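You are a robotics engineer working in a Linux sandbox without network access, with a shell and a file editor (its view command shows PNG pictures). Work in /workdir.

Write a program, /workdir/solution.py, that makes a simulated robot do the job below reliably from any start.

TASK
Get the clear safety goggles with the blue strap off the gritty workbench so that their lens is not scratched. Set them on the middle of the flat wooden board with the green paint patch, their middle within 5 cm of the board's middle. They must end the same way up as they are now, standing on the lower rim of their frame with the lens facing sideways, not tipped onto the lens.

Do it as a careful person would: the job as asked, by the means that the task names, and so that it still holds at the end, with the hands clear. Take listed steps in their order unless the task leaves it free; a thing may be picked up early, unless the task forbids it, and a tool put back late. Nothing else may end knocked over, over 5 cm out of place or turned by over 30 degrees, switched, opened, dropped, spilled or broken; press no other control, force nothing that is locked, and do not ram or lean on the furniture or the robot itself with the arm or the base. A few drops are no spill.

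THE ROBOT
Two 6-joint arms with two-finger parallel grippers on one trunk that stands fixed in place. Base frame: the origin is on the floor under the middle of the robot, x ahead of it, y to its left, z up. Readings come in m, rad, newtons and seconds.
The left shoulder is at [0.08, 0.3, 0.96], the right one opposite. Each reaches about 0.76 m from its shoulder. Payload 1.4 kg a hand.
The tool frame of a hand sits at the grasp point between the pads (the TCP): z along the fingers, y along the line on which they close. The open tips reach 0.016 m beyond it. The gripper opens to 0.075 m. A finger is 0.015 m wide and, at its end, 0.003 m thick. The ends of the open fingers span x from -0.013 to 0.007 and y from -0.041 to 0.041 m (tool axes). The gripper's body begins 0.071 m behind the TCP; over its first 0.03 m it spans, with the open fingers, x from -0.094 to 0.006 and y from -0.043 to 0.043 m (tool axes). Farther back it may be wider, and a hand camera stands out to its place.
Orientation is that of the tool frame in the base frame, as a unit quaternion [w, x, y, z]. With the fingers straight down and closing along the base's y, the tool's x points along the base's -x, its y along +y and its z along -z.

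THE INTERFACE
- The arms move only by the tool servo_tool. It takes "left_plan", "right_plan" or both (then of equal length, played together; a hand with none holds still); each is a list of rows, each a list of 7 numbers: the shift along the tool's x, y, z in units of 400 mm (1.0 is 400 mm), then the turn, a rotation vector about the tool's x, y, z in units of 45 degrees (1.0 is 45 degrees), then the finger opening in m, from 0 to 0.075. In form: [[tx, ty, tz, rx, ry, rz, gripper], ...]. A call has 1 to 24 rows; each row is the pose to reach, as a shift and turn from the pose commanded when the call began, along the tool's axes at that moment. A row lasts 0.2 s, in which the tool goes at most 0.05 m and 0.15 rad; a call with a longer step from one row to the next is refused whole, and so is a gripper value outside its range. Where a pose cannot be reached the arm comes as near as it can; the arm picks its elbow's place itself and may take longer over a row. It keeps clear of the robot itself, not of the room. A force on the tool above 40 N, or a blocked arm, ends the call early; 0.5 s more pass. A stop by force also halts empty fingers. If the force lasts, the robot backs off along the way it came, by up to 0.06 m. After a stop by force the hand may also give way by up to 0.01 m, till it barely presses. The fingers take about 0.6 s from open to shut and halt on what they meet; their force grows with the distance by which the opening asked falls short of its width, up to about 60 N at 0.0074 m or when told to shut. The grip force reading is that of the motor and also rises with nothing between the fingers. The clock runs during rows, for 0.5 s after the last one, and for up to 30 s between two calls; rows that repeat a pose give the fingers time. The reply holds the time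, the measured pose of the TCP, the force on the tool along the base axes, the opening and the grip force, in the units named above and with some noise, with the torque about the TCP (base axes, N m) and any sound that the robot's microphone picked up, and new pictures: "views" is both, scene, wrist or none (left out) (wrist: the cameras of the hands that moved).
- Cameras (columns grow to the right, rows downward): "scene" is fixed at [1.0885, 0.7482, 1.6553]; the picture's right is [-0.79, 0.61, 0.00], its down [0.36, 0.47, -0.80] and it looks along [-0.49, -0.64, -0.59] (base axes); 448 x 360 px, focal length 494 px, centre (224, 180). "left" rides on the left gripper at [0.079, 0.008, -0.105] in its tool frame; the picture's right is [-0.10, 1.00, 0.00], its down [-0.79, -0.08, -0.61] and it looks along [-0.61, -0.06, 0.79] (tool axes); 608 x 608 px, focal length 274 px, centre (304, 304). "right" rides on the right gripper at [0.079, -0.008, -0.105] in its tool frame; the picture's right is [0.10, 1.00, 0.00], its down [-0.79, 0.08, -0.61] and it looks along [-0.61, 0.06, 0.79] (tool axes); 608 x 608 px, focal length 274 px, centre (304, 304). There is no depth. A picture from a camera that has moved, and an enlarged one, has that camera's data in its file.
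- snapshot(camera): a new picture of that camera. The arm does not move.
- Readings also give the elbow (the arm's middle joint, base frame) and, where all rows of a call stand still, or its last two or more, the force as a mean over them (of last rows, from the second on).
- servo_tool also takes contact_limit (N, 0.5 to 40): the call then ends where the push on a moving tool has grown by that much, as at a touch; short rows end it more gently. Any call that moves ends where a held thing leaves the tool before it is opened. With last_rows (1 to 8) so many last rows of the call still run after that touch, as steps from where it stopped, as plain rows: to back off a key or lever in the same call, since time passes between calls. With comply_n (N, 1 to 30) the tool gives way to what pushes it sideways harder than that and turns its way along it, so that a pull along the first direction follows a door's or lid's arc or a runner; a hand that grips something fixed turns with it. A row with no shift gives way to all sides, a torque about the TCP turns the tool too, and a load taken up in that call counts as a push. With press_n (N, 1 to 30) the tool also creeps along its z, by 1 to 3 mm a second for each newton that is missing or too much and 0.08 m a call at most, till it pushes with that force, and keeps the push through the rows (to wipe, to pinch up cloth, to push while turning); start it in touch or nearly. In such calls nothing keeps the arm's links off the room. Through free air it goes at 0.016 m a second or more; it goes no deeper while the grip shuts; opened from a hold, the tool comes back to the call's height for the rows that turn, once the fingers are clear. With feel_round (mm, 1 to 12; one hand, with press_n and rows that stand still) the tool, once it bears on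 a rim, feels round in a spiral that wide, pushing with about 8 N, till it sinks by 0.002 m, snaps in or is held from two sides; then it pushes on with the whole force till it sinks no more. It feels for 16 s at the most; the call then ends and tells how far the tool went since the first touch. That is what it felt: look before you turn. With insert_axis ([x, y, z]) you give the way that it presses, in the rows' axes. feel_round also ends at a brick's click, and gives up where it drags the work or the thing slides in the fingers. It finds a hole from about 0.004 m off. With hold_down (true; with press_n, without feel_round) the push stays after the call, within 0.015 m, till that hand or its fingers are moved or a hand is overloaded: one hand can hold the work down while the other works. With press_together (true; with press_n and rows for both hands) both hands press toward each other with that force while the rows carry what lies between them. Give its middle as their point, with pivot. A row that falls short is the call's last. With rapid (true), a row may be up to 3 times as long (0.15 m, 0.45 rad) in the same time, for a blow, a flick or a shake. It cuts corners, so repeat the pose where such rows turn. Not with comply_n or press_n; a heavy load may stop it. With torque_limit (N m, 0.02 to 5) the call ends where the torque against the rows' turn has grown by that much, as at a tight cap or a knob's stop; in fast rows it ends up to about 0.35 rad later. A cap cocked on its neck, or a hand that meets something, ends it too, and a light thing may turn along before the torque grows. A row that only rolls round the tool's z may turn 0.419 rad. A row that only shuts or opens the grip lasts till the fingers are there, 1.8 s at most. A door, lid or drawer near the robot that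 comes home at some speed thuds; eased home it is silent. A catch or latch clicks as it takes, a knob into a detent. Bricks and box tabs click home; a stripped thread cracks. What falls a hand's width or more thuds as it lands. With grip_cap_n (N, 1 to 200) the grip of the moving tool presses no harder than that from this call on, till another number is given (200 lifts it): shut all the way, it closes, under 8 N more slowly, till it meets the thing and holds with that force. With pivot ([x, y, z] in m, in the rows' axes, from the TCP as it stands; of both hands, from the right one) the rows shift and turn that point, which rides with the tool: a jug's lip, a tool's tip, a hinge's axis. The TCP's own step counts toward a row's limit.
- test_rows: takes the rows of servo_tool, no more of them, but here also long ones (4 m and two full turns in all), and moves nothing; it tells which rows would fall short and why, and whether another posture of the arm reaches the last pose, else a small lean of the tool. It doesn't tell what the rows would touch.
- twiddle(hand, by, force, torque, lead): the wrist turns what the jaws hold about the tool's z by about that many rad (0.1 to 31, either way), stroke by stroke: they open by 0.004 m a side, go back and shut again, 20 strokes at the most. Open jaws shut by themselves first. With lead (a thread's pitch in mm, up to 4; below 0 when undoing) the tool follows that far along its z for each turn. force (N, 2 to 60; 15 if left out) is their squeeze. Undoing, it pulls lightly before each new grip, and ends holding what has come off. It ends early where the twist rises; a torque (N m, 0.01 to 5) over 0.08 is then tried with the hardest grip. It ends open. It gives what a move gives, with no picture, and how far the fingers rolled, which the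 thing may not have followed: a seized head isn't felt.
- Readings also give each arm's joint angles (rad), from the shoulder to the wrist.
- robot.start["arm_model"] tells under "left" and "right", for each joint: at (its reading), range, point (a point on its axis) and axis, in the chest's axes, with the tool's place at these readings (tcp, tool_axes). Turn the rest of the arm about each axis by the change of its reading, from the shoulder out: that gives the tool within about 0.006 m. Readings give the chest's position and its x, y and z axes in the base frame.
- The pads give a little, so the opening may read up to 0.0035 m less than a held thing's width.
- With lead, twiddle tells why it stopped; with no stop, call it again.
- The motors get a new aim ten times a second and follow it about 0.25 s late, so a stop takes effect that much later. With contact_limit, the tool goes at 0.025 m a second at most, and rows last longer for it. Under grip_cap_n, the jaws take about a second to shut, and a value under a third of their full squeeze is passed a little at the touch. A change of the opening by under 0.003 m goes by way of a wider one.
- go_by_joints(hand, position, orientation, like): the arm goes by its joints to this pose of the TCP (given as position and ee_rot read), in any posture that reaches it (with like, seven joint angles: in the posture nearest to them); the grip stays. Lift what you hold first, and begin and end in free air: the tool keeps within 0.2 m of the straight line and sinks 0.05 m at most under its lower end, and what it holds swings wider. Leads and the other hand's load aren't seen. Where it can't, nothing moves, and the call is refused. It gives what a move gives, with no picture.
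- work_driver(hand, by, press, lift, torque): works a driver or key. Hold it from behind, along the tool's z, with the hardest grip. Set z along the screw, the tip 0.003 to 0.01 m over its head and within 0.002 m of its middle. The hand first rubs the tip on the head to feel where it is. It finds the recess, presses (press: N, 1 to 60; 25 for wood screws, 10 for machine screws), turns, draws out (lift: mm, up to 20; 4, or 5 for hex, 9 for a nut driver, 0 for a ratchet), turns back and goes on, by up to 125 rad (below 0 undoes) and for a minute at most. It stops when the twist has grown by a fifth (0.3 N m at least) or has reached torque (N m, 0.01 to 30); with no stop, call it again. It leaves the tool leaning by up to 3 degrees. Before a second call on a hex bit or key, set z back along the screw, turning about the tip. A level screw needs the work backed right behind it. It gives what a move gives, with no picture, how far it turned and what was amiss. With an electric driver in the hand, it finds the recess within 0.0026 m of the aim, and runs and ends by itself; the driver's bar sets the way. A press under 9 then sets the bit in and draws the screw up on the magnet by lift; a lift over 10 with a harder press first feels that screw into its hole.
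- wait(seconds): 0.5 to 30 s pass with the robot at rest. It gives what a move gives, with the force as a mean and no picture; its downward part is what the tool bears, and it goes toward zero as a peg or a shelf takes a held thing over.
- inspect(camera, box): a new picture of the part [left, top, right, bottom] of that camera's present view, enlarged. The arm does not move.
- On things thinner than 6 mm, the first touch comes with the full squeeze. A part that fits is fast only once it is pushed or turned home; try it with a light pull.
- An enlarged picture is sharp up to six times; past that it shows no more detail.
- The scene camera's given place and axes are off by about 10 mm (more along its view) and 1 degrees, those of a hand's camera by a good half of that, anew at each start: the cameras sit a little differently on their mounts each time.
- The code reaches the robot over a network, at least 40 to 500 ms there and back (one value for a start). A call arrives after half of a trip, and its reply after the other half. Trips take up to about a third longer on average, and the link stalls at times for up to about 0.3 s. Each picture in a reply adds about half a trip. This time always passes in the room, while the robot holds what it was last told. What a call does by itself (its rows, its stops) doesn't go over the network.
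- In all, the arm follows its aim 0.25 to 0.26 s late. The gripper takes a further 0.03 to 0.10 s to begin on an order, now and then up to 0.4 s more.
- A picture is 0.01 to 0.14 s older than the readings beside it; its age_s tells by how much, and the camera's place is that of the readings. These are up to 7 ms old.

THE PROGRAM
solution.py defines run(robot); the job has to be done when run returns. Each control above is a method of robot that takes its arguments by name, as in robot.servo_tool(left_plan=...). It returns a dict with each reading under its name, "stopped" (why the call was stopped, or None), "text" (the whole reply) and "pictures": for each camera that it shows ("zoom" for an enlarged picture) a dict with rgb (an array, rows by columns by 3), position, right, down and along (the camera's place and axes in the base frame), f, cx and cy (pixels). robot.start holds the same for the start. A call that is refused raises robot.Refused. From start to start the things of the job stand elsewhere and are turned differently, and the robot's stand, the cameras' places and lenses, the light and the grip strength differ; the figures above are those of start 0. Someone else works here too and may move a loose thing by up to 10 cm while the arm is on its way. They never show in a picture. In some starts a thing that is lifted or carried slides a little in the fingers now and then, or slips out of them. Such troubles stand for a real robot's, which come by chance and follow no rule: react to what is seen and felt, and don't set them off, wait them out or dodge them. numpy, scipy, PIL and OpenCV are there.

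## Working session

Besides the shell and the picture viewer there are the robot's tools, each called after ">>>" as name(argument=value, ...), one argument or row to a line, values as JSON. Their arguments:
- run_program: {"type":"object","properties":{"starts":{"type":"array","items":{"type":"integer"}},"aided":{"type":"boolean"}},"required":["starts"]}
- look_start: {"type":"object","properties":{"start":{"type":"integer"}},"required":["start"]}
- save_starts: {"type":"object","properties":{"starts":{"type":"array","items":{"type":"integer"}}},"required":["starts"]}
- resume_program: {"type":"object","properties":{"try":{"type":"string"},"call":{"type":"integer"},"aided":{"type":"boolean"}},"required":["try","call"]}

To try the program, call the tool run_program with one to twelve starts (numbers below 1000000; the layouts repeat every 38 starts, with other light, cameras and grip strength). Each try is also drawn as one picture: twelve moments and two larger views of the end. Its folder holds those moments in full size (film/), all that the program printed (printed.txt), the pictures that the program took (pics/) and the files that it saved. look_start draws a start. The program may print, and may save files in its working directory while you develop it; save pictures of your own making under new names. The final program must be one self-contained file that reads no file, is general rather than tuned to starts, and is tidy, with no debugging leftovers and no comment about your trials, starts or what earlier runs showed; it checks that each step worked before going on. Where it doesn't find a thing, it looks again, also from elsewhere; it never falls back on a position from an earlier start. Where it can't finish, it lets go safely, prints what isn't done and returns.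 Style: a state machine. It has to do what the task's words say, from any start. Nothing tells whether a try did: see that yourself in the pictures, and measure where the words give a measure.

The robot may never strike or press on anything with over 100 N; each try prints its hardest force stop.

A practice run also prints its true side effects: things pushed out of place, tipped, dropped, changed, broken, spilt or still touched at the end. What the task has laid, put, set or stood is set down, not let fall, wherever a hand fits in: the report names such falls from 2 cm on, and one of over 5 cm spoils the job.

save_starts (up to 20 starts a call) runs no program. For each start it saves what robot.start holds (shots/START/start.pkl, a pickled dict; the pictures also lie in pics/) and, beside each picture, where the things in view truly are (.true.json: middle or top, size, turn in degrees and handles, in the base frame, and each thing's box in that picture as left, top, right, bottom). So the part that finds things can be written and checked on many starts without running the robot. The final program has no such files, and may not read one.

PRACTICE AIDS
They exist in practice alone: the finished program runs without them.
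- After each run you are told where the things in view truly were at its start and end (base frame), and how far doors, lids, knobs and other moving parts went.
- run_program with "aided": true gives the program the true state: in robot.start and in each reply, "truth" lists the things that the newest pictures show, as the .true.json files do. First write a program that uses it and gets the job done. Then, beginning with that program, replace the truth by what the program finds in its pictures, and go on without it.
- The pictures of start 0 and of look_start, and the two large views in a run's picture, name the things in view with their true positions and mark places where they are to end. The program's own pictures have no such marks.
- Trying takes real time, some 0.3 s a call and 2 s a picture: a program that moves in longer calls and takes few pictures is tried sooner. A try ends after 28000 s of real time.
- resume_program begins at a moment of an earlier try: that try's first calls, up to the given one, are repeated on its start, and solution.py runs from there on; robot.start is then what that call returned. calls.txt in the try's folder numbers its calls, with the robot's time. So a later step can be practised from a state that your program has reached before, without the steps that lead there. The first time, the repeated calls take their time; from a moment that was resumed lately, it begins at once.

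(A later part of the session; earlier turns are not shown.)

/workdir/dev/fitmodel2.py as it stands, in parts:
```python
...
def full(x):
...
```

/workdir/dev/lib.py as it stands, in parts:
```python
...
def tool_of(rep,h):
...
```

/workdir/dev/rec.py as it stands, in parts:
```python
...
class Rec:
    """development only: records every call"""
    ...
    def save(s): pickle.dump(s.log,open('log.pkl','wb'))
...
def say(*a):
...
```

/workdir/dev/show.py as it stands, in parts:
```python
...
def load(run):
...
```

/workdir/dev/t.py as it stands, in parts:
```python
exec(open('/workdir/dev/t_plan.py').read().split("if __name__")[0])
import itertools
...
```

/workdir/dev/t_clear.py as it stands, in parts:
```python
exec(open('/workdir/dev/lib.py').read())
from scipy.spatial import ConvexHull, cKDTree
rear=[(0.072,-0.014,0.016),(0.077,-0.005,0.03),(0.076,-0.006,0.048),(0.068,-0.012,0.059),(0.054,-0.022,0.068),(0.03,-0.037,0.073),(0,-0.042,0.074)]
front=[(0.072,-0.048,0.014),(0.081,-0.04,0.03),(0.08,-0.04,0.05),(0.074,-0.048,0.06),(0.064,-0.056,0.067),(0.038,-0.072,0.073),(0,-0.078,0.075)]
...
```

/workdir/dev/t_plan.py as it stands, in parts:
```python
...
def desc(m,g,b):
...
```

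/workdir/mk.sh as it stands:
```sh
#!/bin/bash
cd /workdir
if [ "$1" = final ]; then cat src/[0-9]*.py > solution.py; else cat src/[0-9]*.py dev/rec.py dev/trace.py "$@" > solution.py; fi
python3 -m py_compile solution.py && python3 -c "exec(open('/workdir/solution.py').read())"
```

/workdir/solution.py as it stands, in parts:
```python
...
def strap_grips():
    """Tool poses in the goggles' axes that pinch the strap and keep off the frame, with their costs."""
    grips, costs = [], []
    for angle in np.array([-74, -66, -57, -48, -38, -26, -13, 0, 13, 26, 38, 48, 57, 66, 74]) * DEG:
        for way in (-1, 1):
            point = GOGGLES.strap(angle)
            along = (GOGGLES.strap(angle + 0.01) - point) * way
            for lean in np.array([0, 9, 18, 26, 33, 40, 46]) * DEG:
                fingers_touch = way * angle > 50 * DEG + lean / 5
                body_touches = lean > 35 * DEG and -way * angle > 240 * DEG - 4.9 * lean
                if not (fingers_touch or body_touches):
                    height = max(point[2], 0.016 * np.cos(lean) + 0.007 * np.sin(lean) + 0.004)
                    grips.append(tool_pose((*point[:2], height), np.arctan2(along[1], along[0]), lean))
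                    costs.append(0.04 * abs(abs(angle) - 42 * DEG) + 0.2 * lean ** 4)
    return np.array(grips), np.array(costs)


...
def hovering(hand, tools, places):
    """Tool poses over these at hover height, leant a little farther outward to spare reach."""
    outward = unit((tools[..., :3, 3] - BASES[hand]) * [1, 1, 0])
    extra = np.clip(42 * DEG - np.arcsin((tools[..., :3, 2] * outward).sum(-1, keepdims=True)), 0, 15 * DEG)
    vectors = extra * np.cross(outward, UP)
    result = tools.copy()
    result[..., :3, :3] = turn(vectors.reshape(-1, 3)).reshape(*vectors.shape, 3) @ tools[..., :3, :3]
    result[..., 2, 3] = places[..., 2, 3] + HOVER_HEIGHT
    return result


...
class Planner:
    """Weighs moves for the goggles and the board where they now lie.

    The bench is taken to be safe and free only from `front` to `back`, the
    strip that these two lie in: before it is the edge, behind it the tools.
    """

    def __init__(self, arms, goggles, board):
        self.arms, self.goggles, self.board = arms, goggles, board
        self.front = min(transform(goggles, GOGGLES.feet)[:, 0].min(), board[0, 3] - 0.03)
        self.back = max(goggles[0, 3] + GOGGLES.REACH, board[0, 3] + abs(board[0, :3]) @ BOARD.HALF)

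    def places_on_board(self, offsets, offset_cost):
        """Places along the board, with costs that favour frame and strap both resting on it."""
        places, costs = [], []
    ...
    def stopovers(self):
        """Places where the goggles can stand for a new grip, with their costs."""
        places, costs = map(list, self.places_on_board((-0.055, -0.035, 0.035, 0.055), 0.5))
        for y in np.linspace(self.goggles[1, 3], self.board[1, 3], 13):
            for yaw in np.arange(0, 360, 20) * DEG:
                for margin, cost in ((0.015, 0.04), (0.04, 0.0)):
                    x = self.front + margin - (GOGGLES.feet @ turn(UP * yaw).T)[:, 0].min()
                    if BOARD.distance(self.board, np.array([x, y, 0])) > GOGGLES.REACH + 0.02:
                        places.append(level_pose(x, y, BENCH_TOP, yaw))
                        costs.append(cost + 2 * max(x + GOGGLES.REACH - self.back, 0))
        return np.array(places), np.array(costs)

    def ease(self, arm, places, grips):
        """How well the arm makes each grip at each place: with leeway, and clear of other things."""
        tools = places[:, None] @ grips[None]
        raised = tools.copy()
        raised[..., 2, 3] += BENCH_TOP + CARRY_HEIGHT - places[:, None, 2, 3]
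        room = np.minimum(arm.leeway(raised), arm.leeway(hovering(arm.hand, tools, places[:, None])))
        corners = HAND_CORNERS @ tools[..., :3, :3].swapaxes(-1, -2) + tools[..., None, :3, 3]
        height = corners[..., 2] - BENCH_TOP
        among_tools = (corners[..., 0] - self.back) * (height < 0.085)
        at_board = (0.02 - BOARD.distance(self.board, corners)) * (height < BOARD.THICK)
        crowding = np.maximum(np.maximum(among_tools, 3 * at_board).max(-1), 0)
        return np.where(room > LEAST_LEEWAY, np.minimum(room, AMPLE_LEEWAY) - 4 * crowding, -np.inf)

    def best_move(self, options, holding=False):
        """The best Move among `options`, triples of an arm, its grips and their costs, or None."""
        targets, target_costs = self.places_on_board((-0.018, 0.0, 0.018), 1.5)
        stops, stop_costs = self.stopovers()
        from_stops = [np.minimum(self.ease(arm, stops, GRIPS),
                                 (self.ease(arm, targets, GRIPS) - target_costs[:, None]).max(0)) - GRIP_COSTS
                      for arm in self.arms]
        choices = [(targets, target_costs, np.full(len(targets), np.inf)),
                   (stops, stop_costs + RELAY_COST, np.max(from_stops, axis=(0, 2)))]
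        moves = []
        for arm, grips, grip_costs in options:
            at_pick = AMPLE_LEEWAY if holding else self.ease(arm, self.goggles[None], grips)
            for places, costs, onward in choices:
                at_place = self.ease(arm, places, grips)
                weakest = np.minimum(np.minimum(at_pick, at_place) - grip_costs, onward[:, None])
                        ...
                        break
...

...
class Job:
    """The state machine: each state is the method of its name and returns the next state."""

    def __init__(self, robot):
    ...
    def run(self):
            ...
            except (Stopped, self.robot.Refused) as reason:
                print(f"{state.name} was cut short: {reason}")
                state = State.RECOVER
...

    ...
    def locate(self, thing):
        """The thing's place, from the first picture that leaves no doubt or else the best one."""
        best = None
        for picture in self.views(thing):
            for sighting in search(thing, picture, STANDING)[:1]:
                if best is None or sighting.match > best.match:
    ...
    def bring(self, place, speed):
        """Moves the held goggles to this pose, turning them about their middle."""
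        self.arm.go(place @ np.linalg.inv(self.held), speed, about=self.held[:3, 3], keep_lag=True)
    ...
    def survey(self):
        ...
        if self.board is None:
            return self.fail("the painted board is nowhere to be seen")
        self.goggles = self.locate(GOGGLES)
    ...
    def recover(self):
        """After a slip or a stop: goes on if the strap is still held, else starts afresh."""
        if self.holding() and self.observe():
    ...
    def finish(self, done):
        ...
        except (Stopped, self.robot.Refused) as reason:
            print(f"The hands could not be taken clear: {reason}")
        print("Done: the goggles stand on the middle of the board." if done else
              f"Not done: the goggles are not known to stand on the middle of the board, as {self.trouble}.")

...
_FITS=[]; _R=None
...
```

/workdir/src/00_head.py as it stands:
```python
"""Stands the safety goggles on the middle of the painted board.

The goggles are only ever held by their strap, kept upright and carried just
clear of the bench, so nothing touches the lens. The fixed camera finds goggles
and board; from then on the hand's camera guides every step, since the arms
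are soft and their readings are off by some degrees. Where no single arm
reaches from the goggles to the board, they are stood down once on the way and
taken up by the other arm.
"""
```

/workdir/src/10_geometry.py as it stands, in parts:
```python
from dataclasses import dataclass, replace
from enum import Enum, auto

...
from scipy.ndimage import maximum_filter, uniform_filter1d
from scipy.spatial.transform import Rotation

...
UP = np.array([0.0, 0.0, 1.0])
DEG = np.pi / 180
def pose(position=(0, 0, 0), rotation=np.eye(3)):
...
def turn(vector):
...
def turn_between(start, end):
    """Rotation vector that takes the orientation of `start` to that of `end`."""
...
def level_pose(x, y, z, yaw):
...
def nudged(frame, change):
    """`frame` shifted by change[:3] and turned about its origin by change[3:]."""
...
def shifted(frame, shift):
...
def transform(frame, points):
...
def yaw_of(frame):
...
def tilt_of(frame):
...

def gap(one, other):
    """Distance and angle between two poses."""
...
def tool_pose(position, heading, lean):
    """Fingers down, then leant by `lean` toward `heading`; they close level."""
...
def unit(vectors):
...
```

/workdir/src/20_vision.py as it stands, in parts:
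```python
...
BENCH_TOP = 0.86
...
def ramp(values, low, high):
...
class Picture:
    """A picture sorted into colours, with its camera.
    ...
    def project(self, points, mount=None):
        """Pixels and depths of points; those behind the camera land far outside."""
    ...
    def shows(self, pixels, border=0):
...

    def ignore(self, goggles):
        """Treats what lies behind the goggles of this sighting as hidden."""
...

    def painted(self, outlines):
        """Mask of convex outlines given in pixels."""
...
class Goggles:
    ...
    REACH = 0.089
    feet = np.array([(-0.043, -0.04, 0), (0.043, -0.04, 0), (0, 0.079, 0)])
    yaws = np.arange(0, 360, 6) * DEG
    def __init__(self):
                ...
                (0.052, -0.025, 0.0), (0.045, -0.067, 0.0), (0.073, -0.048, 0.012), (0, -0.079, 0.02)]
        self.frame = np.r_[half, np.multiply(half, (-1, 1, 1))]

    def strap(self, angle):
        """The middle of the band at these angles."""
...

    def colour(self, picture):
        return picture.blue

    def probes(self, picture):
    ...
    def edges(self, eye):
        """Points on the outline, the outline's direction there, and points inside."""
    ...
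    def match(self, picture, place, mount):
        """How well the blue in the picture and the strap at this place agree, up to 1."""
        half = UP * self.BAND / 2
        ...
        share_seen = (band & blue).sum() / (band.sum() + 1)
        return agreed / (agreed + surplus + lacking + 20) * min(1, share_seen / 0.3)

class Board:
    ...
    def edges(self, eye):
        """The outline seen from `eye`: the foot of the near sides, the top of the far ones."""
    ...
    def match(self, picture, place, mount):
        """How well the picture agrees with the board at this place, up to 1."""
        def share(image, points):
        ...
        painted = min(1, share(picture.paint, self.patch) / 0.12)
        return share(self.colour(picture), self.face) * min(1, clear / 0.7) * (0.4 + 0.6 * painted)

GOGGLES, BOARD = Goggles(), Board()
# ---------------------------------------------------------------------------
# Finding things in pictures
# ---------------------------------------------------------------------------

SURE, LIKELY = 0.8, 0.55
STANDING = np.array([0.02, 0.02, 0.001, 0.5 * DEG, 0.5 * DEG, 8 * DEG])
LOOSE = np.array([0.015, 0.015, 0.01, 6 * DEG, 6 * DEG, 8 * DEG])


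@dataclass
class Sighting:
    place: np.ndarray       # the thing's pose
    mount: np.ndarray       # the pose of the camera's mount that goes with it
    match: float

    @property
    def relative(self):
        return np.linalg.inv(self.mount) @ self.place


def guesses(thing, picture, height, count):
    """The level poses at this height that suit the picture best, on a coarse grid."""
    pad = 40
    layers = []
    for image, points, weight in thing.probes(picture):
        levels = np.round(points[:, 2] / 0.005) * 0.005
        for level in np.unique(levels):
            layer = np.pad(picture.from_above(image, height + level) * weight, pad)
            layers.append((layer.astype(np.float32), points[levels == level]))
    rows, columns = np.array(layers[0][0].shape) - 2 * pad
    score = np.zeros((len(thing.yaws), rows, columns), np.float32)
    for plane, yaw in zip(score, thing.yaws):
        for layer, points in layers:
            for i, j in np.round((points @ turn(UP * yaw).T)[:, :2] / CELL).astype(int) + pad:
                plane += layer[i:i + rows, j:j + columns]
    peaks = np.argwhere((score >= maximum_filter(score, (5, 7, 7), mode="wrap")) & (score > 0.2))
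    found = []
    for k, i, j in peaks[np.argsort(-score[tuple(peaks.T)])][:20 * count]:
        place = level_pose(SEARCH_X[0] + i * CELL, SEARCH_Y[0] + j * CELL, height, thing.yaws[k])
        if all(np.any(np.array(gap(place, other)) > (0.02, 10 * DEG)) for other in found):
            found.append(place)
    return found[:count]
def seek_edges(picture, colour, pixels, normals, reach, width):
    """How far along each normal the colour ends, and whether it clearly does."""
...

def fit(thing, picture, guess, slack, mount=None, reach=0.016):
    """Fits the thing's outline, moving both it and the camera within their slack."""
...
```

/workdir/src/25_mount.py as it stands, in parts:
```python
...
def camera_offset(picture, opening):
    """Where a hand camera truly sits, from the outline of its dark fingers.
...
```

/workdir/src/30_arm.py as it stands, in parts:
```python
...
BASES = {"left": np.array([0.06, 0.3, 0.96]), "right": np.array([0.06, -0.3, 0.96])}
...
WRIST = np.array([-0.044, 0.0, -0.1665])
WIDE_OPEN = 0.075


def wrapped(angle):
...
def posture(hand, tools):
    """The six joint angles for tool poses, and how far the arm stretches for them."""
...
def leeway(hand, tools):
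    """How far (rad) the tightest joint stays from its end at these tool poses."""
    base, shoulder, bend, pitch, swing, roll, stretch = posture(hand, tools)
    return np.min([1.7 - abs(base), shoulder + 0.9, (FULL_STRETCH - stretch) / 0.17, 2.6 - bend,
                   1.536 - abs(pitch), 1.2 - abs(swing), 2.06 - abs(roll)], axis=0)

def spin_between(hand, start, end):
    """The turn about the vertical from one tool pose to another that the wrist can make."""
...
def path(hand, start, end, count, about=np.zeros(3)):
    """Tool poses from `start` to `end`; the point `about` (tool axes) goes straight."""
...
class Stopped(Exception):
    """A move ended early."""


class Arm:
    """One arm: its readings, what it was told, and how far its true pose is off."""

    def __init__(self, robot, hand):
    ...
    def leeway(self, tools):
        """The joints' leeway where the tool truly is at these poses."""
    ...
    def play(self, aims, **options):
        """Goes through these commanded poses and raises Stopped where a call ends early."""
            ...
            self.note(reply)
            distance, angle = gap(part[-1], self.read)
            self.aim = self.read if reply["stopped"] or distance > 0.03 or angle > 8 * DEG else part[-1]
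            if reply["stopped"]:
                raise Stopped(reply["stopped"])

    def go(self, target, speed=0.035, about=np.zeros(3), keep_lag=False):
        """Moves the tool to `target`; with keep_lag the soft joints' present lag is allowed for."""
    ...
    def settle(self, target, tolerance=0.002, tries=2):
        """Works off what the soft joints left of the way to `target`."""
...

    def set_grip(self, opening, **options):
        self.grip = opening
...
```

```bash
cd /workdir && cat > dev/q.py <<'EOF'
exec(open('/workdir/dev/lib.py').read())
for run,cs in (('008_start1',(16,20,22,24,26,28,37,39,40,41)),('009_start1',(21,23))):
    L=pickle.load(open(f'/workdir/runs/{run}/log.pkl','rb'))
    for c in cs:
        rep=L[c][2]
        if 'right_position' not in rep: continue
        T=tool_of(rep,'right'); print(run,c,T[:3,3],np.round(rep['right_joint angles'],2),np.round(posture('right',T),2),np.round(leeway('right',T),2))
print(L[0][2]['arm_model']['right'])
EOF
python3 dev/q.py
```

```text
008_start1 16 [ 0.3964 -0.1887  0.8787] [ 0.34  0.59  0.    1.47  1.14  1.57 -0.16] [ 0.34  0.59  1.23  1.14  0.01 -0.16  0.42] 0.4
008_start1 20 [ 0.3937 -0.188   0.9221] [ 0.33  0.53  0.    1.39  1.26  1.55 -0.17] [ 0.33  0.53  1.14  1.27  0.02 -0.17  0.43] 0.27
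008_start1 22 [ 0.3518 -0.1155  0.9218] [ 0.6   0.51  0.    1.42  1.27  1.54 -0.41] [ 0.6   0.51  1.18  1.27  0.03 -0.41  0.43] 0.26
008_start1 24 [ 0.3314 -0.0483  0.9218] [ 0.81  0.6   0.    1.28  1.33  1.54 -0.72] [ 0.81  0.6   1.04  1.33  0.03 -0.72  0.45] 0.2
008_start1 26 [0.3346 0.0225 0.9184] [ 0.95  0.79  0.    0.97  1.45  1.54 -1.1 ] [ 0.95  0.79  0.73  1.46  0.03 -1.1   0.48] 0.08
008_start1 28 [0.3329 0.0273 0.91  ] [ 0.96  0.79  0.    1.    1.42  1.54 -1.12] [ 0.96  0.79  0.76  1.42  0.02 -1.12  0.48] 0.12
008_start1 37 [0.3326 0.0271 0.9004] [ 0.96  0.8   0.    1.02  1.39  1.55 -1.11] [ 0.96  0.81  0.78  1.4   0.02 -1.11  0.48] 0.14
008_start1 39 [0.3282 0.0234 0.9003] [ 0.96  0.8   0.    1.03  1.41  1.54 -1.11] [ 0.96  0.81  0.78  1.42  0.04 -1.11  0.48] 0.12
008_start1 40 [0.3275 0.0222 0.9285] [ 0.96  0.8   0.    0.91  1.53  1.54 -1.11] [ 0.96  0.8   0.67  1.53  0.03 -1.11  0.49] 0.01
008_start1 41 [0.3274 0.0201 0.9863] [ 0.96  0.5   0.    1.16  1.32  1.55 -1.11] [ 0.96  0.51  0.92  1.32  0.02 -1.11  0.46] 0.21
009_start1 21 [ 0.3927 -0.1888  0.9219] [ 0.33  0.52  0.    1.4   1.25  1.55 -0.17] [ 0.33  0.52  1.16  1.26  0.02 -0.17  0.43] 0.28
009_start1 23 [ 0.4205 -0.0292  0.9271] [0.57 0.93 0.   0.68 1.52 1.55 0.74] [0.57 0.94 0.43 1.52 0.02 0.74 0.5 ] 0.01
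{'at': [-0.00524, 0.13945, 0.0, 2.06612, 0.93742, 1.57446, -0.00401], 'range': [[-2.58309, 3.01942], [-1.53589, 2.05949], [0.0, 0.0], [0.03491, 3.05433], [-1.53589, 1.53589], [0.03491, 3.10669], [-2.05949, 2.05949]], 'point': [[0.06, -0.3, -0.0409], [0.08, -0.3001, 0.0], [0.08, -0.3001, 0.0], [0.1167, -0.3003, 0.2614], [0.3495, -0.3015, 0.1644], [0.3889, -0.3017, 0.0904], [0.3494, -0.3016, 0.0551]], 'axis': [[0.0, 0.0, 1.0], [0.0052, 1.0, 0.0], [0.0, 0.0, 0.0], [0.0052, 1.0, 0.0], [0.0052, 1.0, 0.0], [-1.0, 0.0052, 0.0016], [-0.0016, -0.0036, -1.0]], 'slides': [False, False, False, False, False, False, False], 'tcp': [0.3052, -0.3021, -0.0758], 'tool_axes': [[-1.0, 0.0012, 0.0016], [0.0011, 1.0, -0.0036], [-0.0016, -0.0036, -1.0]]}
```

```bash
cd /workdir && cp -r src src_v1 && cat dev/t_plan.py dev/t_vis.py && python3 - <<'EOF'
import re
p='/workdir/src/30_arm.py'; s=open(p).read()
s=s.replace('''    """How far (rad) the tightest joint stays from its end at these tool poses."""''','''    """About how far (rad) the tool could turn from these poses before a joint is at its end."""''')
s=s.replace("1.536 - abs(pitch), 1.2","(1.536 - abs(pitch)) / 2, 1.2")
s=s.replace('''            distance, angle = gap(part[-1], self.read)
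            self.aim = self.read if reply["stopped"] or distance > 0.03 or angle > 8 * DEG else part[-1]
            if reply["stopped"]:
                raise Stopped(reply["stopped"])
''','''            fell_short = "out of reach" in reply["text"]
            self.aim = self.read if reply["stopped"] or fell_short else part[-1]
            if reply["stopped"]:
                raise Stopped(reply["stopped"])
            if fell_short:
                distance, angle = gap(aims[-1], self.read)
                if distance > 0.02 or angle > 8 * DEG:
                    raise OutOfReach(f"the {self.hand} arm is at the end of its reach")
                return
''')
s=s.replace('''    """A move ended early."""
''','''    """A move ended early."""


class OutOfReach(Stopped):
    """A move ended early at the end of a joint."""
''')
open(p,'w').write(s)
EOF
python3 dev/t_plan.py
```

```text
exec(open('/workdir/dev/lib.py').read())
import sys
class R: pass
def layout(n):
    fs=glob.glob(f'/workdir/shots/{n}/pics/*.true.json')
    if not fs: return None
    T={}
    for f in fs:
        j=json.load(open(f))
        for t in (j['things'] if isinstance(j,dict) else j): T[t['name']]=t
    return list(T.values())
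def ginfo(G):
    a=np.arctan2(G[0,3],G[1,3]-0.003); lean=np.arccos(-G[2,2]); h=-G[:3,0]; t=np.array([np.cos(a),-np.sin(a),0])
    return f"a{a/DEG:4.0f} {'to' if (h@t)*a>0 else 'aw'} l{lean/DEG:3.0f}"
def desc(m,g,b):
    rel=np.linalg.inv(b)@m.place
    sp=spin_between(m.arm.hand,g@m.grip,m.place@m.grip)
    return f"{m.arm.hand[0]} {ginfo(m.grip)} {'FIN' if m.final else 'via'} w{m.worth:5.2f} lee {m.arm.leeway(carried(g)@m.grip):.2f} {m.arm.leeway(carried(m.place)@m.grip):.2f} spin{sp/DEG:5.0f} "+(f"skew{(yaw_of(rel)/DEG+90)%180-90:4.0f} off {rel[0,3]*1000:.0f},{rel[1,3]*1000:.0f}" if m.final else f"{m.place[0,3]:.2f},{m.place[1,3]:.2f},{m.place[2,3]:.2f}")
if __name__=='__main__':
  r=R(); r.start=pickle.load(open('/workdir/shots/0/start.pkl','rb'))
  arms=[Arm(r,h) for h in ('left','right')]
  for n in range(38):
    th=layout(n)
    if not th: continue
    g=true_place(th,'safety goggles'); b=true_place(th,'old painted board'); out=[]
    t0=time.time()
    for k in range(3):
        m=Planner(arms,g,b).best_move([(a,GRIPS,GRIP_COSTS) for a in arms])
        if m is None: out.append('NONE'); break
        out.append(desc(m,g,b)); g=m.place
        if m.final: break
    print(n,' || '.join(out),round(time.time()-t0,1))
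exec(open('/workdir/dev/t_clear.py').read().split("if __name__")[0])
E_=ConvexHull(GOGGLES.frame).equations
def blocked(E,eye,pts,lim=0.98):
    d=(pts-eye)@E[:,:3].T; t=-(E[:,:3]@eye+E[:,3])/d
    return np.where(d<0,t,-np.inf).max(1)<np.minimum(np.where(d>0,t,np.inf).min(1),lim)
H=hand(0.004)[:6]
for way,nm in ((-1,'away'),(1,'toward')):
    print(nm,'leans 0 9 18 26 33 40 46: visible%/height over strap plane')
    for a in (0,13,26,38,48,57,66,74):
        row=[]
        for l in (0,9,18,26,33,40,46):
            G=gp(a*DEG,way,l*DEG); eye=transform(G,np.array([0.079,0,-0.105])); P=GOGGLES.line+UP*0.005
            v=~blocked(E_,eye,P); Pt=transform(np.linalg.inv(G),P); e=np.array([0.079,0,-0.105])
            for h in H: v&=~blocked(h,e,Pt)
            d=Pt-e; z=d@[-0.61,0,0.79]; v&=(abs(d[:,1])<1.1*z)&(abs(d@[-0.79,0,-0.61])<1.1*z)
            row.append(f"{v.mean()*100:3.0f}/{(eye[2]-(0.038-0.34*eye[1]))*1000:3.0f}")
        print(f'{a:2d}',*row)
0 r a  13 aw l 46 FIN w-0.06 lee 0.11 0.07 spin   52 skew   0 off 0,-18 0.8
1 r a -38 aw l 18 FIN w 0.21 lee 0.37 0.23 spin   77 skew -20 off -10,0 1.4
2 l a -38 aw l 26 FIN w 0.21 lee 0.28 0.45 spin   32 skew   0 off 0,0 1.2
4 l a -38 aw l 33 FIN w 0.20 lee 0.32 0.53 spin    1 skew   0 off 0,0 1.1
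6 r a -38 aw l 26 via w 0.11 lee 0.25 0.37 spin   69 0.48,-0.02,0.86 || l a  38 to l 26 FIN w 0.21 lee 0.25 0.41 spin  -10 skew   0 off 0,0 2.6
7 r a -38 to l 26 FIN w 0.21 lee 0.28 0.24 spin   70 skew   0 off 0,0 0.9
8 r a -38 to l 26 via w 0.11 lee 0.42 0.36 spin    5 0.48,-0.03,0.86 || l a  38 aw l 26 FIN w 0.21 lee 0.24 0.24 spin  -39 skew  20 off -10,0 2.9
9 r a -38 aw l 18 FIN w 0.22 lee 0.34 0.27 spin   -0 skew   0 off 0,0 1.0
10 r a -66 aw l 33 via w 0.00 lee 0.23 0.26 spin  109 0.55,-0.05,0.86 || l a  26 to l 40 FIN w 0.14 lee 0.19 0.24 spin  -35 skew   0 off 0,0 1.9
11 r a  26 aw l 26 via w 0.07 lee 0.39 0.24 spin  -41 0.52,-0.05,0.86 || l a  48 aw l 33 FIN w 0.19 lee 0.22 0.52 spin   31 skew   0 off 0,0 1.7
12 r a  38 aw l 26 FIN w 0.21 lee 0.44 0.26 spin  -29 skew  10 off -7,0 0.8
13 r a -57 aw l 33 FIN w 0.16 lee 0.50 0.22 spin   10 skew  20 off 10,18 0.8
14 r a -48 aw l 18 via w 0.01 lee 0.25 0.24 spin  -13 0.53,-0.07,0.86 || l a  38 to l 40 FIN w 0.14 lee 0.21 0.56 spin   -6 skew   0 off 0,0 1.8
15 r a  38 to l 26 FIN w 0.21 lee 0.29 0.27 spin  122 skew   0 off 0,0 1.2
16 l a -38 to l 33 FIN w 0.19 lee 0.23 0.30 spin   96 skew -20 off 10,0 0.7
17 r a -48 aw l 26 FIN w 0.20 lee 0.42 0.24 spin   13 skew  20 off -10,0 0.7
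19 r a  38 aw l 26 FIN w 0.21 lee 0.33 0.22 spin  -60 skew   0 off -0,0 0.7
20 r a  38 aw l 40 FIN w 0.05 lee 0.28 0.17 spin  -71 skew  30 off 9,-18 0.6
21 r a -38 to l 33 via w 0.10 lee 0.51 0.33 spin    5 0.53,-0.03,0.86 || l a  38 aw l 33 FIN w 0.20 lee 0.23 0.24 spin   99 skew   0 off 0,0 2.7
22 r a -13 aw l 40 FIN w 0.12 lee 0.42 0.27 spin  121 skew -20 off 10,18 1.2
23 r a -38 to l 18 via w 0.10 lee 0.33 0.26 spin    9 0.47,-0.04,0.86 || l a  38 aw l 26 FIN w 0.21 lee 0.25 0.35 spin  -21 skew   0 off 0,0 2.8
24 r a -48 to l 26 FIN w 0.20 lee 0.25 0.22 spin   89 skew -20 off -10,-0 0.8
25 l a -57 aw l 33 FIN w 0.07 lee 0.09 0.40 spin  -28 skew   0 off 0,-0 1.1
26 l a -48 aw l 18 FIN w 0.21 lee 0.24 0.23 spin  -40 skew  20 off 10,0 1.1
27 r a -38 to l 40 FIN w 0.17 lee 0.40 0.25 spin   35 skew -20 off 10,0 1.5
28 r a -38 aw l 40 FIN w 0.16 lee 0.36 0.21 spin  128 skew   0 off 0,0 1.5
29 l a -48 aw l 26 FIN w 0.21 lee 0.30 0.41 spin   70 skew   0 off -0,0 1.0
30 l a  74 aw l 33 FIN w 0.14 lee 0.18 0.26 spin  125 skew   0 off -0,0 1.4
31 r a  26 aw l 40 FIN w 0.16 lee 0.42 0.21 spin   16 skew   0 off 0,-0 1.3
32 r a -57 aw l 18 via w 0.11 lee 0.25 0.25 spin   77 0.47,-0.02,0.86 || l a -38 aw l 26 FIN w 0.21 lee 0.22 0.24 spin  -87 skew   0 off 0,0 3.1
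33 r a -38 aw l 18 FIN w 0.21 lee 0.31 0.24 spin   -2 skew  10 off 7,-0 1.1
35 r a -38 to l 26 via w 0.07 lee 0.37 0.34 spin  -15 0.49,-0.02,0.86 || l a  38 aw l 26 FIN w 0.21 lee 0.23 0.43 spin   35 skew   0 off 0,0 2.1
36 l a -38 aw l 26 FIN w 0.21 lee 0.31 0.46 spin   54 skew   0 off -0,0 0.8
37 r a -38 to l 26 via w 0.11 lee 0.33 0.26 spin  -46 0.52,-0.02,0.86 || l a  38 aw l 26 FIN w 0.21 lee 0.22 0.38 spin   27 skew   0 off 0,0 1.7
```

```bash
cd /workdir && ./mk.sh dev/exp_stab.py && echo ok
```

```text
ok
```

>>> run_program(
  starts=[4],
  aided=true,
)

```text
start 4: the program ran to its end; ended at 385 s after 404 calls; force stops 0; side effects: goggles is still touched; picture: runs/010_start4/film.png
truly, at the start (base frame, m): safety goggles middle [0.472, -0.089, 0.897], turned -46.0 degrees; old painted board middle [0.448, 0.177, 0.87], turned 135.0 degrees; oilstone middle [0.652, 0.28, 0.876], turned -90.0 degrees; pine block middle [0.655, -0.235, 0.895], turned -90.0 degrees; nail middle [0.655, -0.18, 0.946], slid to 0.0 (shut 0.0, open 0.029); paring chisel middle [0.735, 0.26, 0.87], turned 84.0 degrees; big screwdriver middle [0.355, 0.642, 0.896], turned -172.0 degrees; left screw thread middle [0.655, 0.045, 0.91], slid to -0.0075 (shut -0.008, open 0.0); left screw middle [0.655, 0.045, 0.917], turned to -1080.0 degrees (shut -1080.0, open 0.0); right screw middle [0.655, -0.035, 0.909], turned to 0.0 degrees (shut -1080.0, open 0.0); wedge carton middle [0.721, 0.493, 0.918], turned -111.0 degrees; beech block with a brass plate middle [0.655, 0.005, 0.883], turned -90.0 degrees; chalked brick middle [0.73, -0.52, 0.9], turned -90.0 degrees; brick cutting tray middle [0.73, -0.52, 0.882], turned -90.0 degrees; wide chisel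 middle [0.385, 0.696, 0.882], turned 178.0 degrees; oak chisel middle [0.388, 0.716, 0.901], turned 21.0 degrees
truly, at the end (base frame, m): safety goggles middle [0.451, 0.177, 0.915], turned -34.0 degrees; old painted board middle [0.491, 0.162, 0.87], turned 150.0 degrees; oilstone middle [0.652, 0.28, 0.876], turned -90.0 degrees; paring chisel middle [0.735, 0.26, 0.87], turned 84.0 degrees; left screw middle [0.655, 0.045, 0.917], turned to -1080.0 degrees (shut -1080.0, open 0.0); beech block with a brass plate middle [0.655, 0.005, 0.883], turned -90.0 degrees; right screw middle [0.655, -0.035, 0.909], turned to 0.0 degrees (shut -1080.0, open 0.0); wedge carton middle [0.721, 0.493, 0.918], turned -111.0 degrees; marked pine rail middle [0.815, 0.25, 0.88], turned -90.0 degrees; big screwdriver middle [0.355, 0.642, 0.896], turned -172.0 degrees; steel flat bar middle [0.755, 0.005, 0.865], turned -90.0 degrees; mortar lump middle [0.613, -0.415, 0.865], turned -40.0 degrees; mortar lump middle [0.614, -0.586, 0.865], turned 10.0 degrees; wide chisel middle [0.385, 0.696, 0.882], turned 178.0 degrees
truly, parts that move: nail slides from 0 (shut) to 29 (open) mm: 0 at the start, 0 to 0 on the way, 0 at the end; left screw thread slides from -8 (shut) to 0 (open) mm: -7.5 at the start, -7.5 to -7.5 on the way, -7.5 at the end; left screw turns from -1080 (shut) to 0 (open) degrees: -1080 at the start, -1080 to -1080 on the way, -1080 at the end; right screw turns from -1080 (shut) to 0 (open) degrees: 0 at the start, 0 to 0 on the way, 0 at the end
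```

```bash
cd /workdir && cat runs/010_start4/out.txt
```

```text
survey  >PLAN     c1-9 4s  | g[-8 -5  0] -0d t0/1 z0 b[-3 -3  0] 0d
plan    >APPROACH c10-9 1s  | g[-8 -5  0] -0d t0/1 z0 b[-3 -3  0] 0d | left a-48aw l26 FIN w0.20 [0.45 0.17 0.88] [ 0  0 20] 0d
approach>APPROACH c10-11 2s g1.00 | g[ 2 -1  0] -2d t0/1 z0 b[-3 -3  0] 0d err[-1.4 -1.5 -0.5] fc0.48
approach>DESCEND  c12-13 0s g0.99 | g[2 3 0] -2d t0/1 z0 b[-3 -3  0] 0d err[-1.2 -1.9 -0.5] fc0.48
descend >GRIP     c14-18 0s g0.97 g0.98 | g[-1  3  0] -2d t0/1 z0 b[-3 -3  0] 0d
grip    >LIFT     c19-20 1s g0.97 b- | g[-1  3  0] -2d t1/1 z0 b[-3 -3  0] 0d
lift    >CARRY    c21-22 1s g0.98 b0.67 | g[-3  3  0] -2d t2/3 z22 b[ 1 -1  0] -1d
step 0 aim 916.5 read 912.4 F [5.0, -0.1, -0.3] true [0.448, 0.177, 0.93] 2 est z 11.0
step 1 aim 914.5 read 911.3 F [3.2, 0.8, -0.2] true [0.448, 0.177, 0.929] 2 est z 10.0
step 2 aim 912.5 read 909.7 F [3.7, 0.4, 0.0] true [0.448, 0.176, 0.927] 2 est z 8.6
step 3 aim 910.5 read 908.4 F [3.0, 0.9, 0.4] true [0.449, 0.176, 0.926] 2 est z 7.5
step 4 aim 908.5 read 906.9 F [2.9, 0.7, 0.6] true [0.448, 0.176, 0.925] 2 est z 5.6
step 5 aim 906.5 read 906.3 F [1.7, -0.2, -0.2] true [0.449, 0.176, 0.924] 2 est z 5.1
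step 6 aim 904.5 read 904.3 F [1.7, 0.2, 1.0] true [0.448, 0.176, 0.922] 2 est z 3.8
step 7 aim 902.5 read 903.4 F [1.0, 0.4, 1.1] true [0.448, 0.176, 0.921] 2 est z 2.6
step 8 aim 900.5 read 901.7 F [1.3, -0.4, 0.7] true [0.448, 0.176, 0.92] 2 est z 0.7
step 9 aim 898.5 read 901.5 F [2.2, 0.4, 1.7] true [0.448, 0.176, 0.92] 2 est z 0.5
step 10 aim 896.5 read 900.5 F [1.3, -0.1, 2.4] true [0.448, 0.176, 0.92] 2 est z 0.7
TEST 0 0 held: lobes -1 [-1  1 23] 0d free: lobes -1 [-1  0 20] 0d tilt 1 [0.879, 0.956]
TEST 0 8 held: lobes 8 [ 8  1 22] -1d free: lobes 8 [ 8 -1 20] -1d tilt 1 [0.879, 0.956]
TEST 0 -8 held: lobes -11 [-11  -1  22] 0d free: lobes -10 [-10  -1  20] 0d tilt 1 [0.879, 0.956]
TEST 0 14 held: lobes 13 [13 -2 23] 0d free: lobes 48 [40  3 17] -12d tilt 15 [0.848, 0.98]
TEST 25 0 held: lobes -1 [16  0 24] 25d free: lobes -1 [16 -2 20] 24d tilt 1 [0.879, 0.956]
TEST 25 10 held: lobes 8 [24  0 23] 25d free: lobes 8 [24  0 20] 25d tilt 0 [0.879, 0.956]
TEST 25 -10 held: lobes -15 [ 2  1 22] 24d free: lobes -15 [ 1  1 20] 24d tilt 1 [0.878, 0.956]
TEST 25 18 held: lobes 17 [34 -1 23] 25d free: lobes 16 [33 -2 20] 25d tilt 0 [0.879, 0.956]
TEST 25 -18 held: lobes -21 [-4 -1 23] 25d free: lobes -31 [-16   0  19] 22d tilt 6 [0.868, 0.965]
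TEST 45 0 held: lobes -4 [25  1 23] 45d free: lobes -5 [24 -1 20] 46d tilt 0 [0.879, 0.955]
TEST 45 12 held: lobes 10 [38 -1 22] 45d free: lobes 9 [38 -2 20] 45d tilt 0 [0.879, 0.955]
TEST 45 -12 held: lobes -14 [14  1 23] 45d free: lobes -14 [14  0 20] 44d tilt 0 [0.879, 0.956]
TEST 45 22 held: lobes 19 [47 -2 22] 45d free: lobes 21 [49 -4 19] 45d tilt 2 [0.874, 0.957]
TEST 45 -22 held: lobes -25 [ 3  1 23] 44d free: lobes -24 [ 4  0 20] 44d tilt 1 [0.878, 0.956]
TEST 25 25 held: lobes 23 [40 -1 23] 25d free: lobes 22 [39 -1 20] 25d tilt 0 [0.879, 0.956]
TEST 25 -25 held: lobes -29 [-12  -1  23] 25d free: lobes -38 [-22   0  19] 24d tilt 9 [0.861, 0.97]
TEST 45 30 held: lobes 28 [56 -1 23] 45d free: lobes 31 [60 -3 16] 47d tilt 5 [0.867, 0.96]
TEST 45 -30 held: lobes -35 [-7  1 23] 45d free: lobes -45 [-18   0  19] 42d tilt 9 [0.86, 0.971]
TEST 0 20 held: lobes 15 [15 -3 21] 0d free: lobes 17 [17 -3 20] -1d tilt 2 [0.875, 0.959]
TEST 0 26 held: lobes 26 [26 -1 23] 0d free: lobes 51 [46  2 16] -8d tilt 15 [0.848, 0.978]
```

```bash
cd /workdir && python3 - <<'EOF'
p='/workdir/src/00_head.py'; s=open(p).read()
s=s.replace('''from dataclasses import dataclass, replace
''','''from collections import Counter
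from copy import copy
from dataclasses import dataclass, replace
''').replace('''from scipy.spatial.transform''','''from scipy.spatial import ConvexHull
from scipy.spatial.transform''')
open(p,'w').write(s)

p='/workdir/src/10_geometry.py'; s=open(p).read()
s=s.replace('''def gap(one, other):''','''def levelled(frame, height):
    return level_pose(*frame[:2, 3], height, yaw_of(frame))


def swung(frame, pivot, vector):
    """`frame` turned by the rotation vector about the point `pivot`."""
    return pose(pivot, turn(vector)) @ shifted(frame, -pivot)


def gap(one, other):''')
open(p,'w').write(s)

p='/workdir/src/20_vision.py'; s=open(p).read()
a=s.index('    def ignore(self, goggles):'); b=s.index('    def painted(self')
s=s[:a]+'''    def without(self, goggles, mount=None):
        """This picture with what lies behind the goggles at that place marked as hidden."""
        frame = self.painted([self.project(transform(goggles, GOGGLES.frame), mount)[0]])
        result = copy(self)
        result.dark = np.maximum(np.maximum(self.dark, frame), cv2.dilate(self.blue, np.ones((5, 5), np.uint8)))
        return result

    def fixed_at(self, mount):
        """This picture with its camera's mount known to be at that pose."""
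        result = copy(self)
        result.mount, result.slack = mount, np.zeros(6)
        return result

'''+s[b:]
s=s.replace('''        self.frame = np.r_[half, np.multiply(half, (-1, 1, 1))]
''','''        self.frame = np.r_[half, np.multiply(half, (-1, 1, 1))]
        self.walls = ConvexHull(self.frame).equations
''')
s=s.replace('''    feet = np.array([(-0.043''','''    RING_MIDDLE, RING_AXIS = np.array([0.0, 0.003, 0.038]), np.array([0.0, 0.32, 0.95])
    feet = np.array([(-0.043''')
s=s.replace('''    def colour(self, picture):
        return picture.blue
''','''    def in_sight(self, eye, points):
        """Which of these points the frame does not hide from `eye`."""
        normals, offsets = self.walls[:, :3], self.walls[:, 3]
        closing = (points - eye) @ normals.T + 1e-12
        crossing = -(normals @ eye + offsets) / closing
        enters = np.where(closing < 0, crossing, -np.inf).max(1)
        leaves = np.where(closing > 0, crossing, np.inf).min(1)
        return (enters >= np.minimum(leaves, 0.98)) | (leaves < 0)

    def colour(self, picture):
        return picture.blue
''')
s=s.replace('''        """How well the blue in the picture and the strap at this place agree, up to 1."""''',
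'''        """How well the blue in the picture agrees with the strap at this place, and if enough of it shows."""''')
s=s.replace('''        return agreed / (agreed + surplus + lacking + 20) * min(1, share_seen / 0.3)''',
'''        return agreed / (agreed + surplus + lacking + 20), min(1, share_seen / 0.3)''')
s=s.replace('''    def colour(self, picture):
        return np.maximum(picture.wood, picture.paint)
''','''    def in_sight(self, eye, points):
        return np.ones(len(points), bool)

    def colour(self, picture):
        return np.maximum(picture.wood, picture.paint)
''')
s=s.replace('''        """How well the picture agrees with the board at this place, up to 1."""''','''        """How well the picture agrees with wood at this place, and if the paint patch shows."""''')
s=s.replace('''min(1, clear / 0.7) * (0.4 + 0.6 * painted)''','''min(1, clear / 0.7), 0.4 + 0.6 * painted''')
a=s.index('SURE, LIKELY = '); b=s.index('def guesses(')
s=s[:a]+'''SURE, LIKELY = 0.8, 0.55

# A spread tells how far a thing may be from a guess: each column is one way in
# which it may be off, as a shift and a turn.
STANDING = np.diag([0.02, 0.02, 0.001, 0.5 * DEG, 0.5 * DEG, 8 * DEG])
HANGING = np.diag([0.02, 0.02, 0.002, 2 * DEG, 2 * DEG, 8 * DEG])
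LOOSE = np.diag([0.015, 0.015, 0.008, 6 * DEG, 6 * DEG, 8 * DEG])


def between_fingers(tool, place):
    """The spread of goggles that may slide in the grip and swing about the line on which it closes."""
    shifts = tool[:3, :3] * [0.006, 0.002, 0.006]
    turns = tool[:3, :3] * [3 * DEG, 8 * DEG, 3 * DEG]
    return np.block([[shifts, np.cross(turns.T, (place - tool)[:3, 3]).T], [np.zeros((3, 3)), turns]])


@dataclass
class Sighting:
    place: np.ndarray       # the thing's pose
    mount: np.ndarray       # the pose of the camera's mount that goes with it
    agreement: float        # of the picture with what should show there, up to 1
    evidence: float         # whether enough shows to know the thing by, up to 1

    @property
    def match(self):
        return self.agreement * self.evidence

    @property
    def relative(self):
        return np.linalg.inv(self.mount) @ self.place


def best_of(sightings):
    return max(sightings, key=lambda sighting: sighting.match, default=None)


'''+s[b:]
a=s.index('def fit(thing')
s=s[:a]+'''def fit(thing, picture, guess, spread, reach=0.016):
    """Fits the thing's outline, moving it within its spread and the camera within its slack."""
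    colour = thing.colour(picture)
    freedom = np.block([[spread, np.zeros((6, 6))], [np.zeros((6, 6)), np.diag(picture.slack)]])
    used = np.zeros(12)
    place, carrier = guess, picture.mount
    for stage in range(12):
        camera = picture.camera(carrier)
        eye = transform(np.linalg.inv(place), camera[:3, 3])
        local, along, inner = thing.edges(eye)
        points = transform(place, local)
        pixels, depth = picture.project(points, carrier)
        way = unit(picture.project(transform(place, local + 0.001 * along), carrier)[0] - pixels)
        normals = np.c_[-way[:, 1], way[:, 0]]
        width = ((pixels - picture.project(transform(place, inner), carrier)[0]) * normals).sum(1)
        normals *= np.sign(width)[:, None]
        scale = picture.f / np.maximum(depth, 0.08)
        span = max(0.003, reach * 0.75 ** stage)
        error, clear = seek_edges(picture, colour, pixels, normals,
                                  np.clip(round(span * np.median(scale)), 3, 60), abs(width))
        clear &= thing.in_sight(eye, local)
        rays = (pixels - picture.centre) / picture.f
        slope = np.c_[normals, -(normals * rays).sum(1)] @ camera[:3, :3].T * (picture.f / depth)[:, None]
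        jacobian = np.c_[slope, np.cross(points - place[:3, 3], slope),
                         -slope, -np.cross(points - carrier[:3, 3], slope)] @ freedom
        step = np.zeros(12)
        for _ in range(3):
            misfit = (error - jacobian @ step) / (0.3 * span * scale + 0.3)
            weight = clear / (1 + misfit ** 2) ** 2 / (0.5 * span * scale + 0.5) ** 2
            step = np.linalg.solve(jacobian.T @ (jacobian * weight[:, None]) + np.eye(12),
                                   jacobian.T @ (weight * error) - used)
        used += step
        change = freedom @ used
        place, carrier = nudged(guess, change[:6]), nudged(picture.mount, change[6:])
    return Sighting(place, carrier, *thing.match(picture, place, carrier))


def search(thing, picture, spread=STANDING, height=BENCH_TOP):
    """Sightings of the thing anywhere on the bench, the best first."""
    found = [fit(thing, picture, guess, spread) for guess in guesses(thing, picture, height, 4)]
    return sorted(found, key=lambda sighting: -sighting.match)


def find_again(thing, picture, expected, spread):
    """The thing where it is expected or, if it has been moved, not far from there; else None."""
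    there = fit(thing, picture, expected, spread, reach=0.025)
    if there.match > SURE:
        return there
    best = best_of([there] + [sighting for sighting in search(thing, picture, spread, expected[2, 3])
                              if gap(sighting.place, expected)[0] < 0.15])
    if best.match > max(LIKELY, there.match + 0.05):
        return best
    return there if there.match > LIKELY or (there.agreement > SURE and there.evidence > 0.4) else None


def find_tilted(picture, rough):
    """The goggles near a rough pose, which may be off by a turn of the nearly round strap in itself."""
    place = fit(GOGGLES, picture, rough, LOOSE, reach=0.025).place
    middle, axis = transform(place, GOGGLES.RING_MIDDLE), place[:3, :3] @ GOGGLES.RING_AXIS
    return best_of([fit(GOGGLES, picture, swung(place, middle, axis * angle * DEG), LOOSE)
                    for angle in (0, -12, 12, -24, 24, -36, 36, -48, 48)])


def find_held(picture, held):
    """The goggles' pose in tool axes from the picture of the hand that holds them, or None."""
    tool = picture.mount
    found = []
    for angle in (0, -12, 12, -24, 24):
        guess = swung(tool @ held, tool[:3, 3], tool[:3, 1] * angle * DEG)
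        found.append(fit(GOGGLES, picture.fixed_at(tool), guess, between_fingers(tool, guess)))
        if found[-1].agreement > 0.9 and found[-1].evidence > 0.4:
            return found[-1].relative
    return best_of(found).relative if best_of(found).agreement > LIKELY else None


def find_both(picture, goggles, spread, board):
    """Poses of goggles and board near these, true to each other as they come from one picture, or None."""
    first = find_again(GOGGLES, picture, goggles, spread)
    under = first and find_again(BOARD, picture.without(first.place, first.mount), board, STANDING)
    if under is None:
        return None
    eye, seen = picture.camera(under.mount)[:3, 3], under.mount @ first.relative
    ray = seen[:3, 3] - eye
    guess = pose(eye + ray * (goggles[2, 3] - eye[2]) / ray[2],
                 turn(UP * (yaw_of(seen) - yaw_of(goggles))) @ goggles[:3, :3])
    second = fit(GOGGLES, picture.fixed_at(under.mount), guess, spread)
    return (second.place, levelled(under.place, BENCH_TOP)) if second.agreement > LIKELY else None
'''
open(p,'w').write(s)
EOF
cat > src/40_plan.py <<'EOF'


# ---------------------------------------------------------------------------
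# Choosing a hand, a grip on the strap and a place to set the goggles down
# ---------------------------------------------------------------------------

BOARD_TOP = BENCH_TOP + BOARD.THICK
CARRY_HEIGHT = 0.038        # of the goggles' foot over the bench
HOVER_HEIGHT = 0.12         # of the tool over what the goggles stand on
LEAST_LEEWAY, AMPLE_LEEWAY = 0.03, 0.2
RELAY_COST = 0.08
HAND_CAMERA = np.array([0.079, 0.0, -0.105])
HAND_CORNERS = np.array([(x, side * y, z) for side in (-1, 1) for x, y, z in (
    (0.0, 0.025, 0.016), (0.0, 0.04, -0.03), (-0.094, 0.043, -0.071), (0.1, 0.025, -0.105))])

# The board is little wider than the frame's lower rim. Turned by some 30 degrees
# to it, the goggles have the most room on either side.
SKEW_COSTS = {0: 0.045, 10: 0.04, 20: 0.012, 30: 0.0, 40: 0.004, 50: 0.03}


def poor_view(grip):
    """A cost for grips from which the hand's camera sees little of the strap, or sees it edge on."""
    eye = transform(grip, HAND_CAMERA)
    hidden = 1 - GOGGLES.in_sight(eye, GOGGLES.line + 0.005 * UP).mean()
    over_strap = (eye - GOGGLES.RING_MIDDLE) @ GOGGLES.RING_AXIS
    return 0.12 * ramp(hidden, 0.4, 0.8) + 0.05 * ramp(-over_strap, -0.03, -0.005)


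def strap_grips():
    """Tool poses in the goggles' axes that pinch the strap and keep off the frame, with their costs."""
    grips, costs = [], []
    for angle in np.array([-74, -66, -57, -48, -38, -26, -13, 0, 13, 26, 38, 48, 57, 66, 74]) * DEG:
        for way in (-1, 1):
            point = GOGGLES.strap(angle)
            along = (GOGGLES.strap(angle + 0.01) - point) * way
            for lean in np.array([0, 9, 18, 26, 33, 40, 46]) * DEG:
                fingers_touch = way * angle > 50 * DEG + lean / 5
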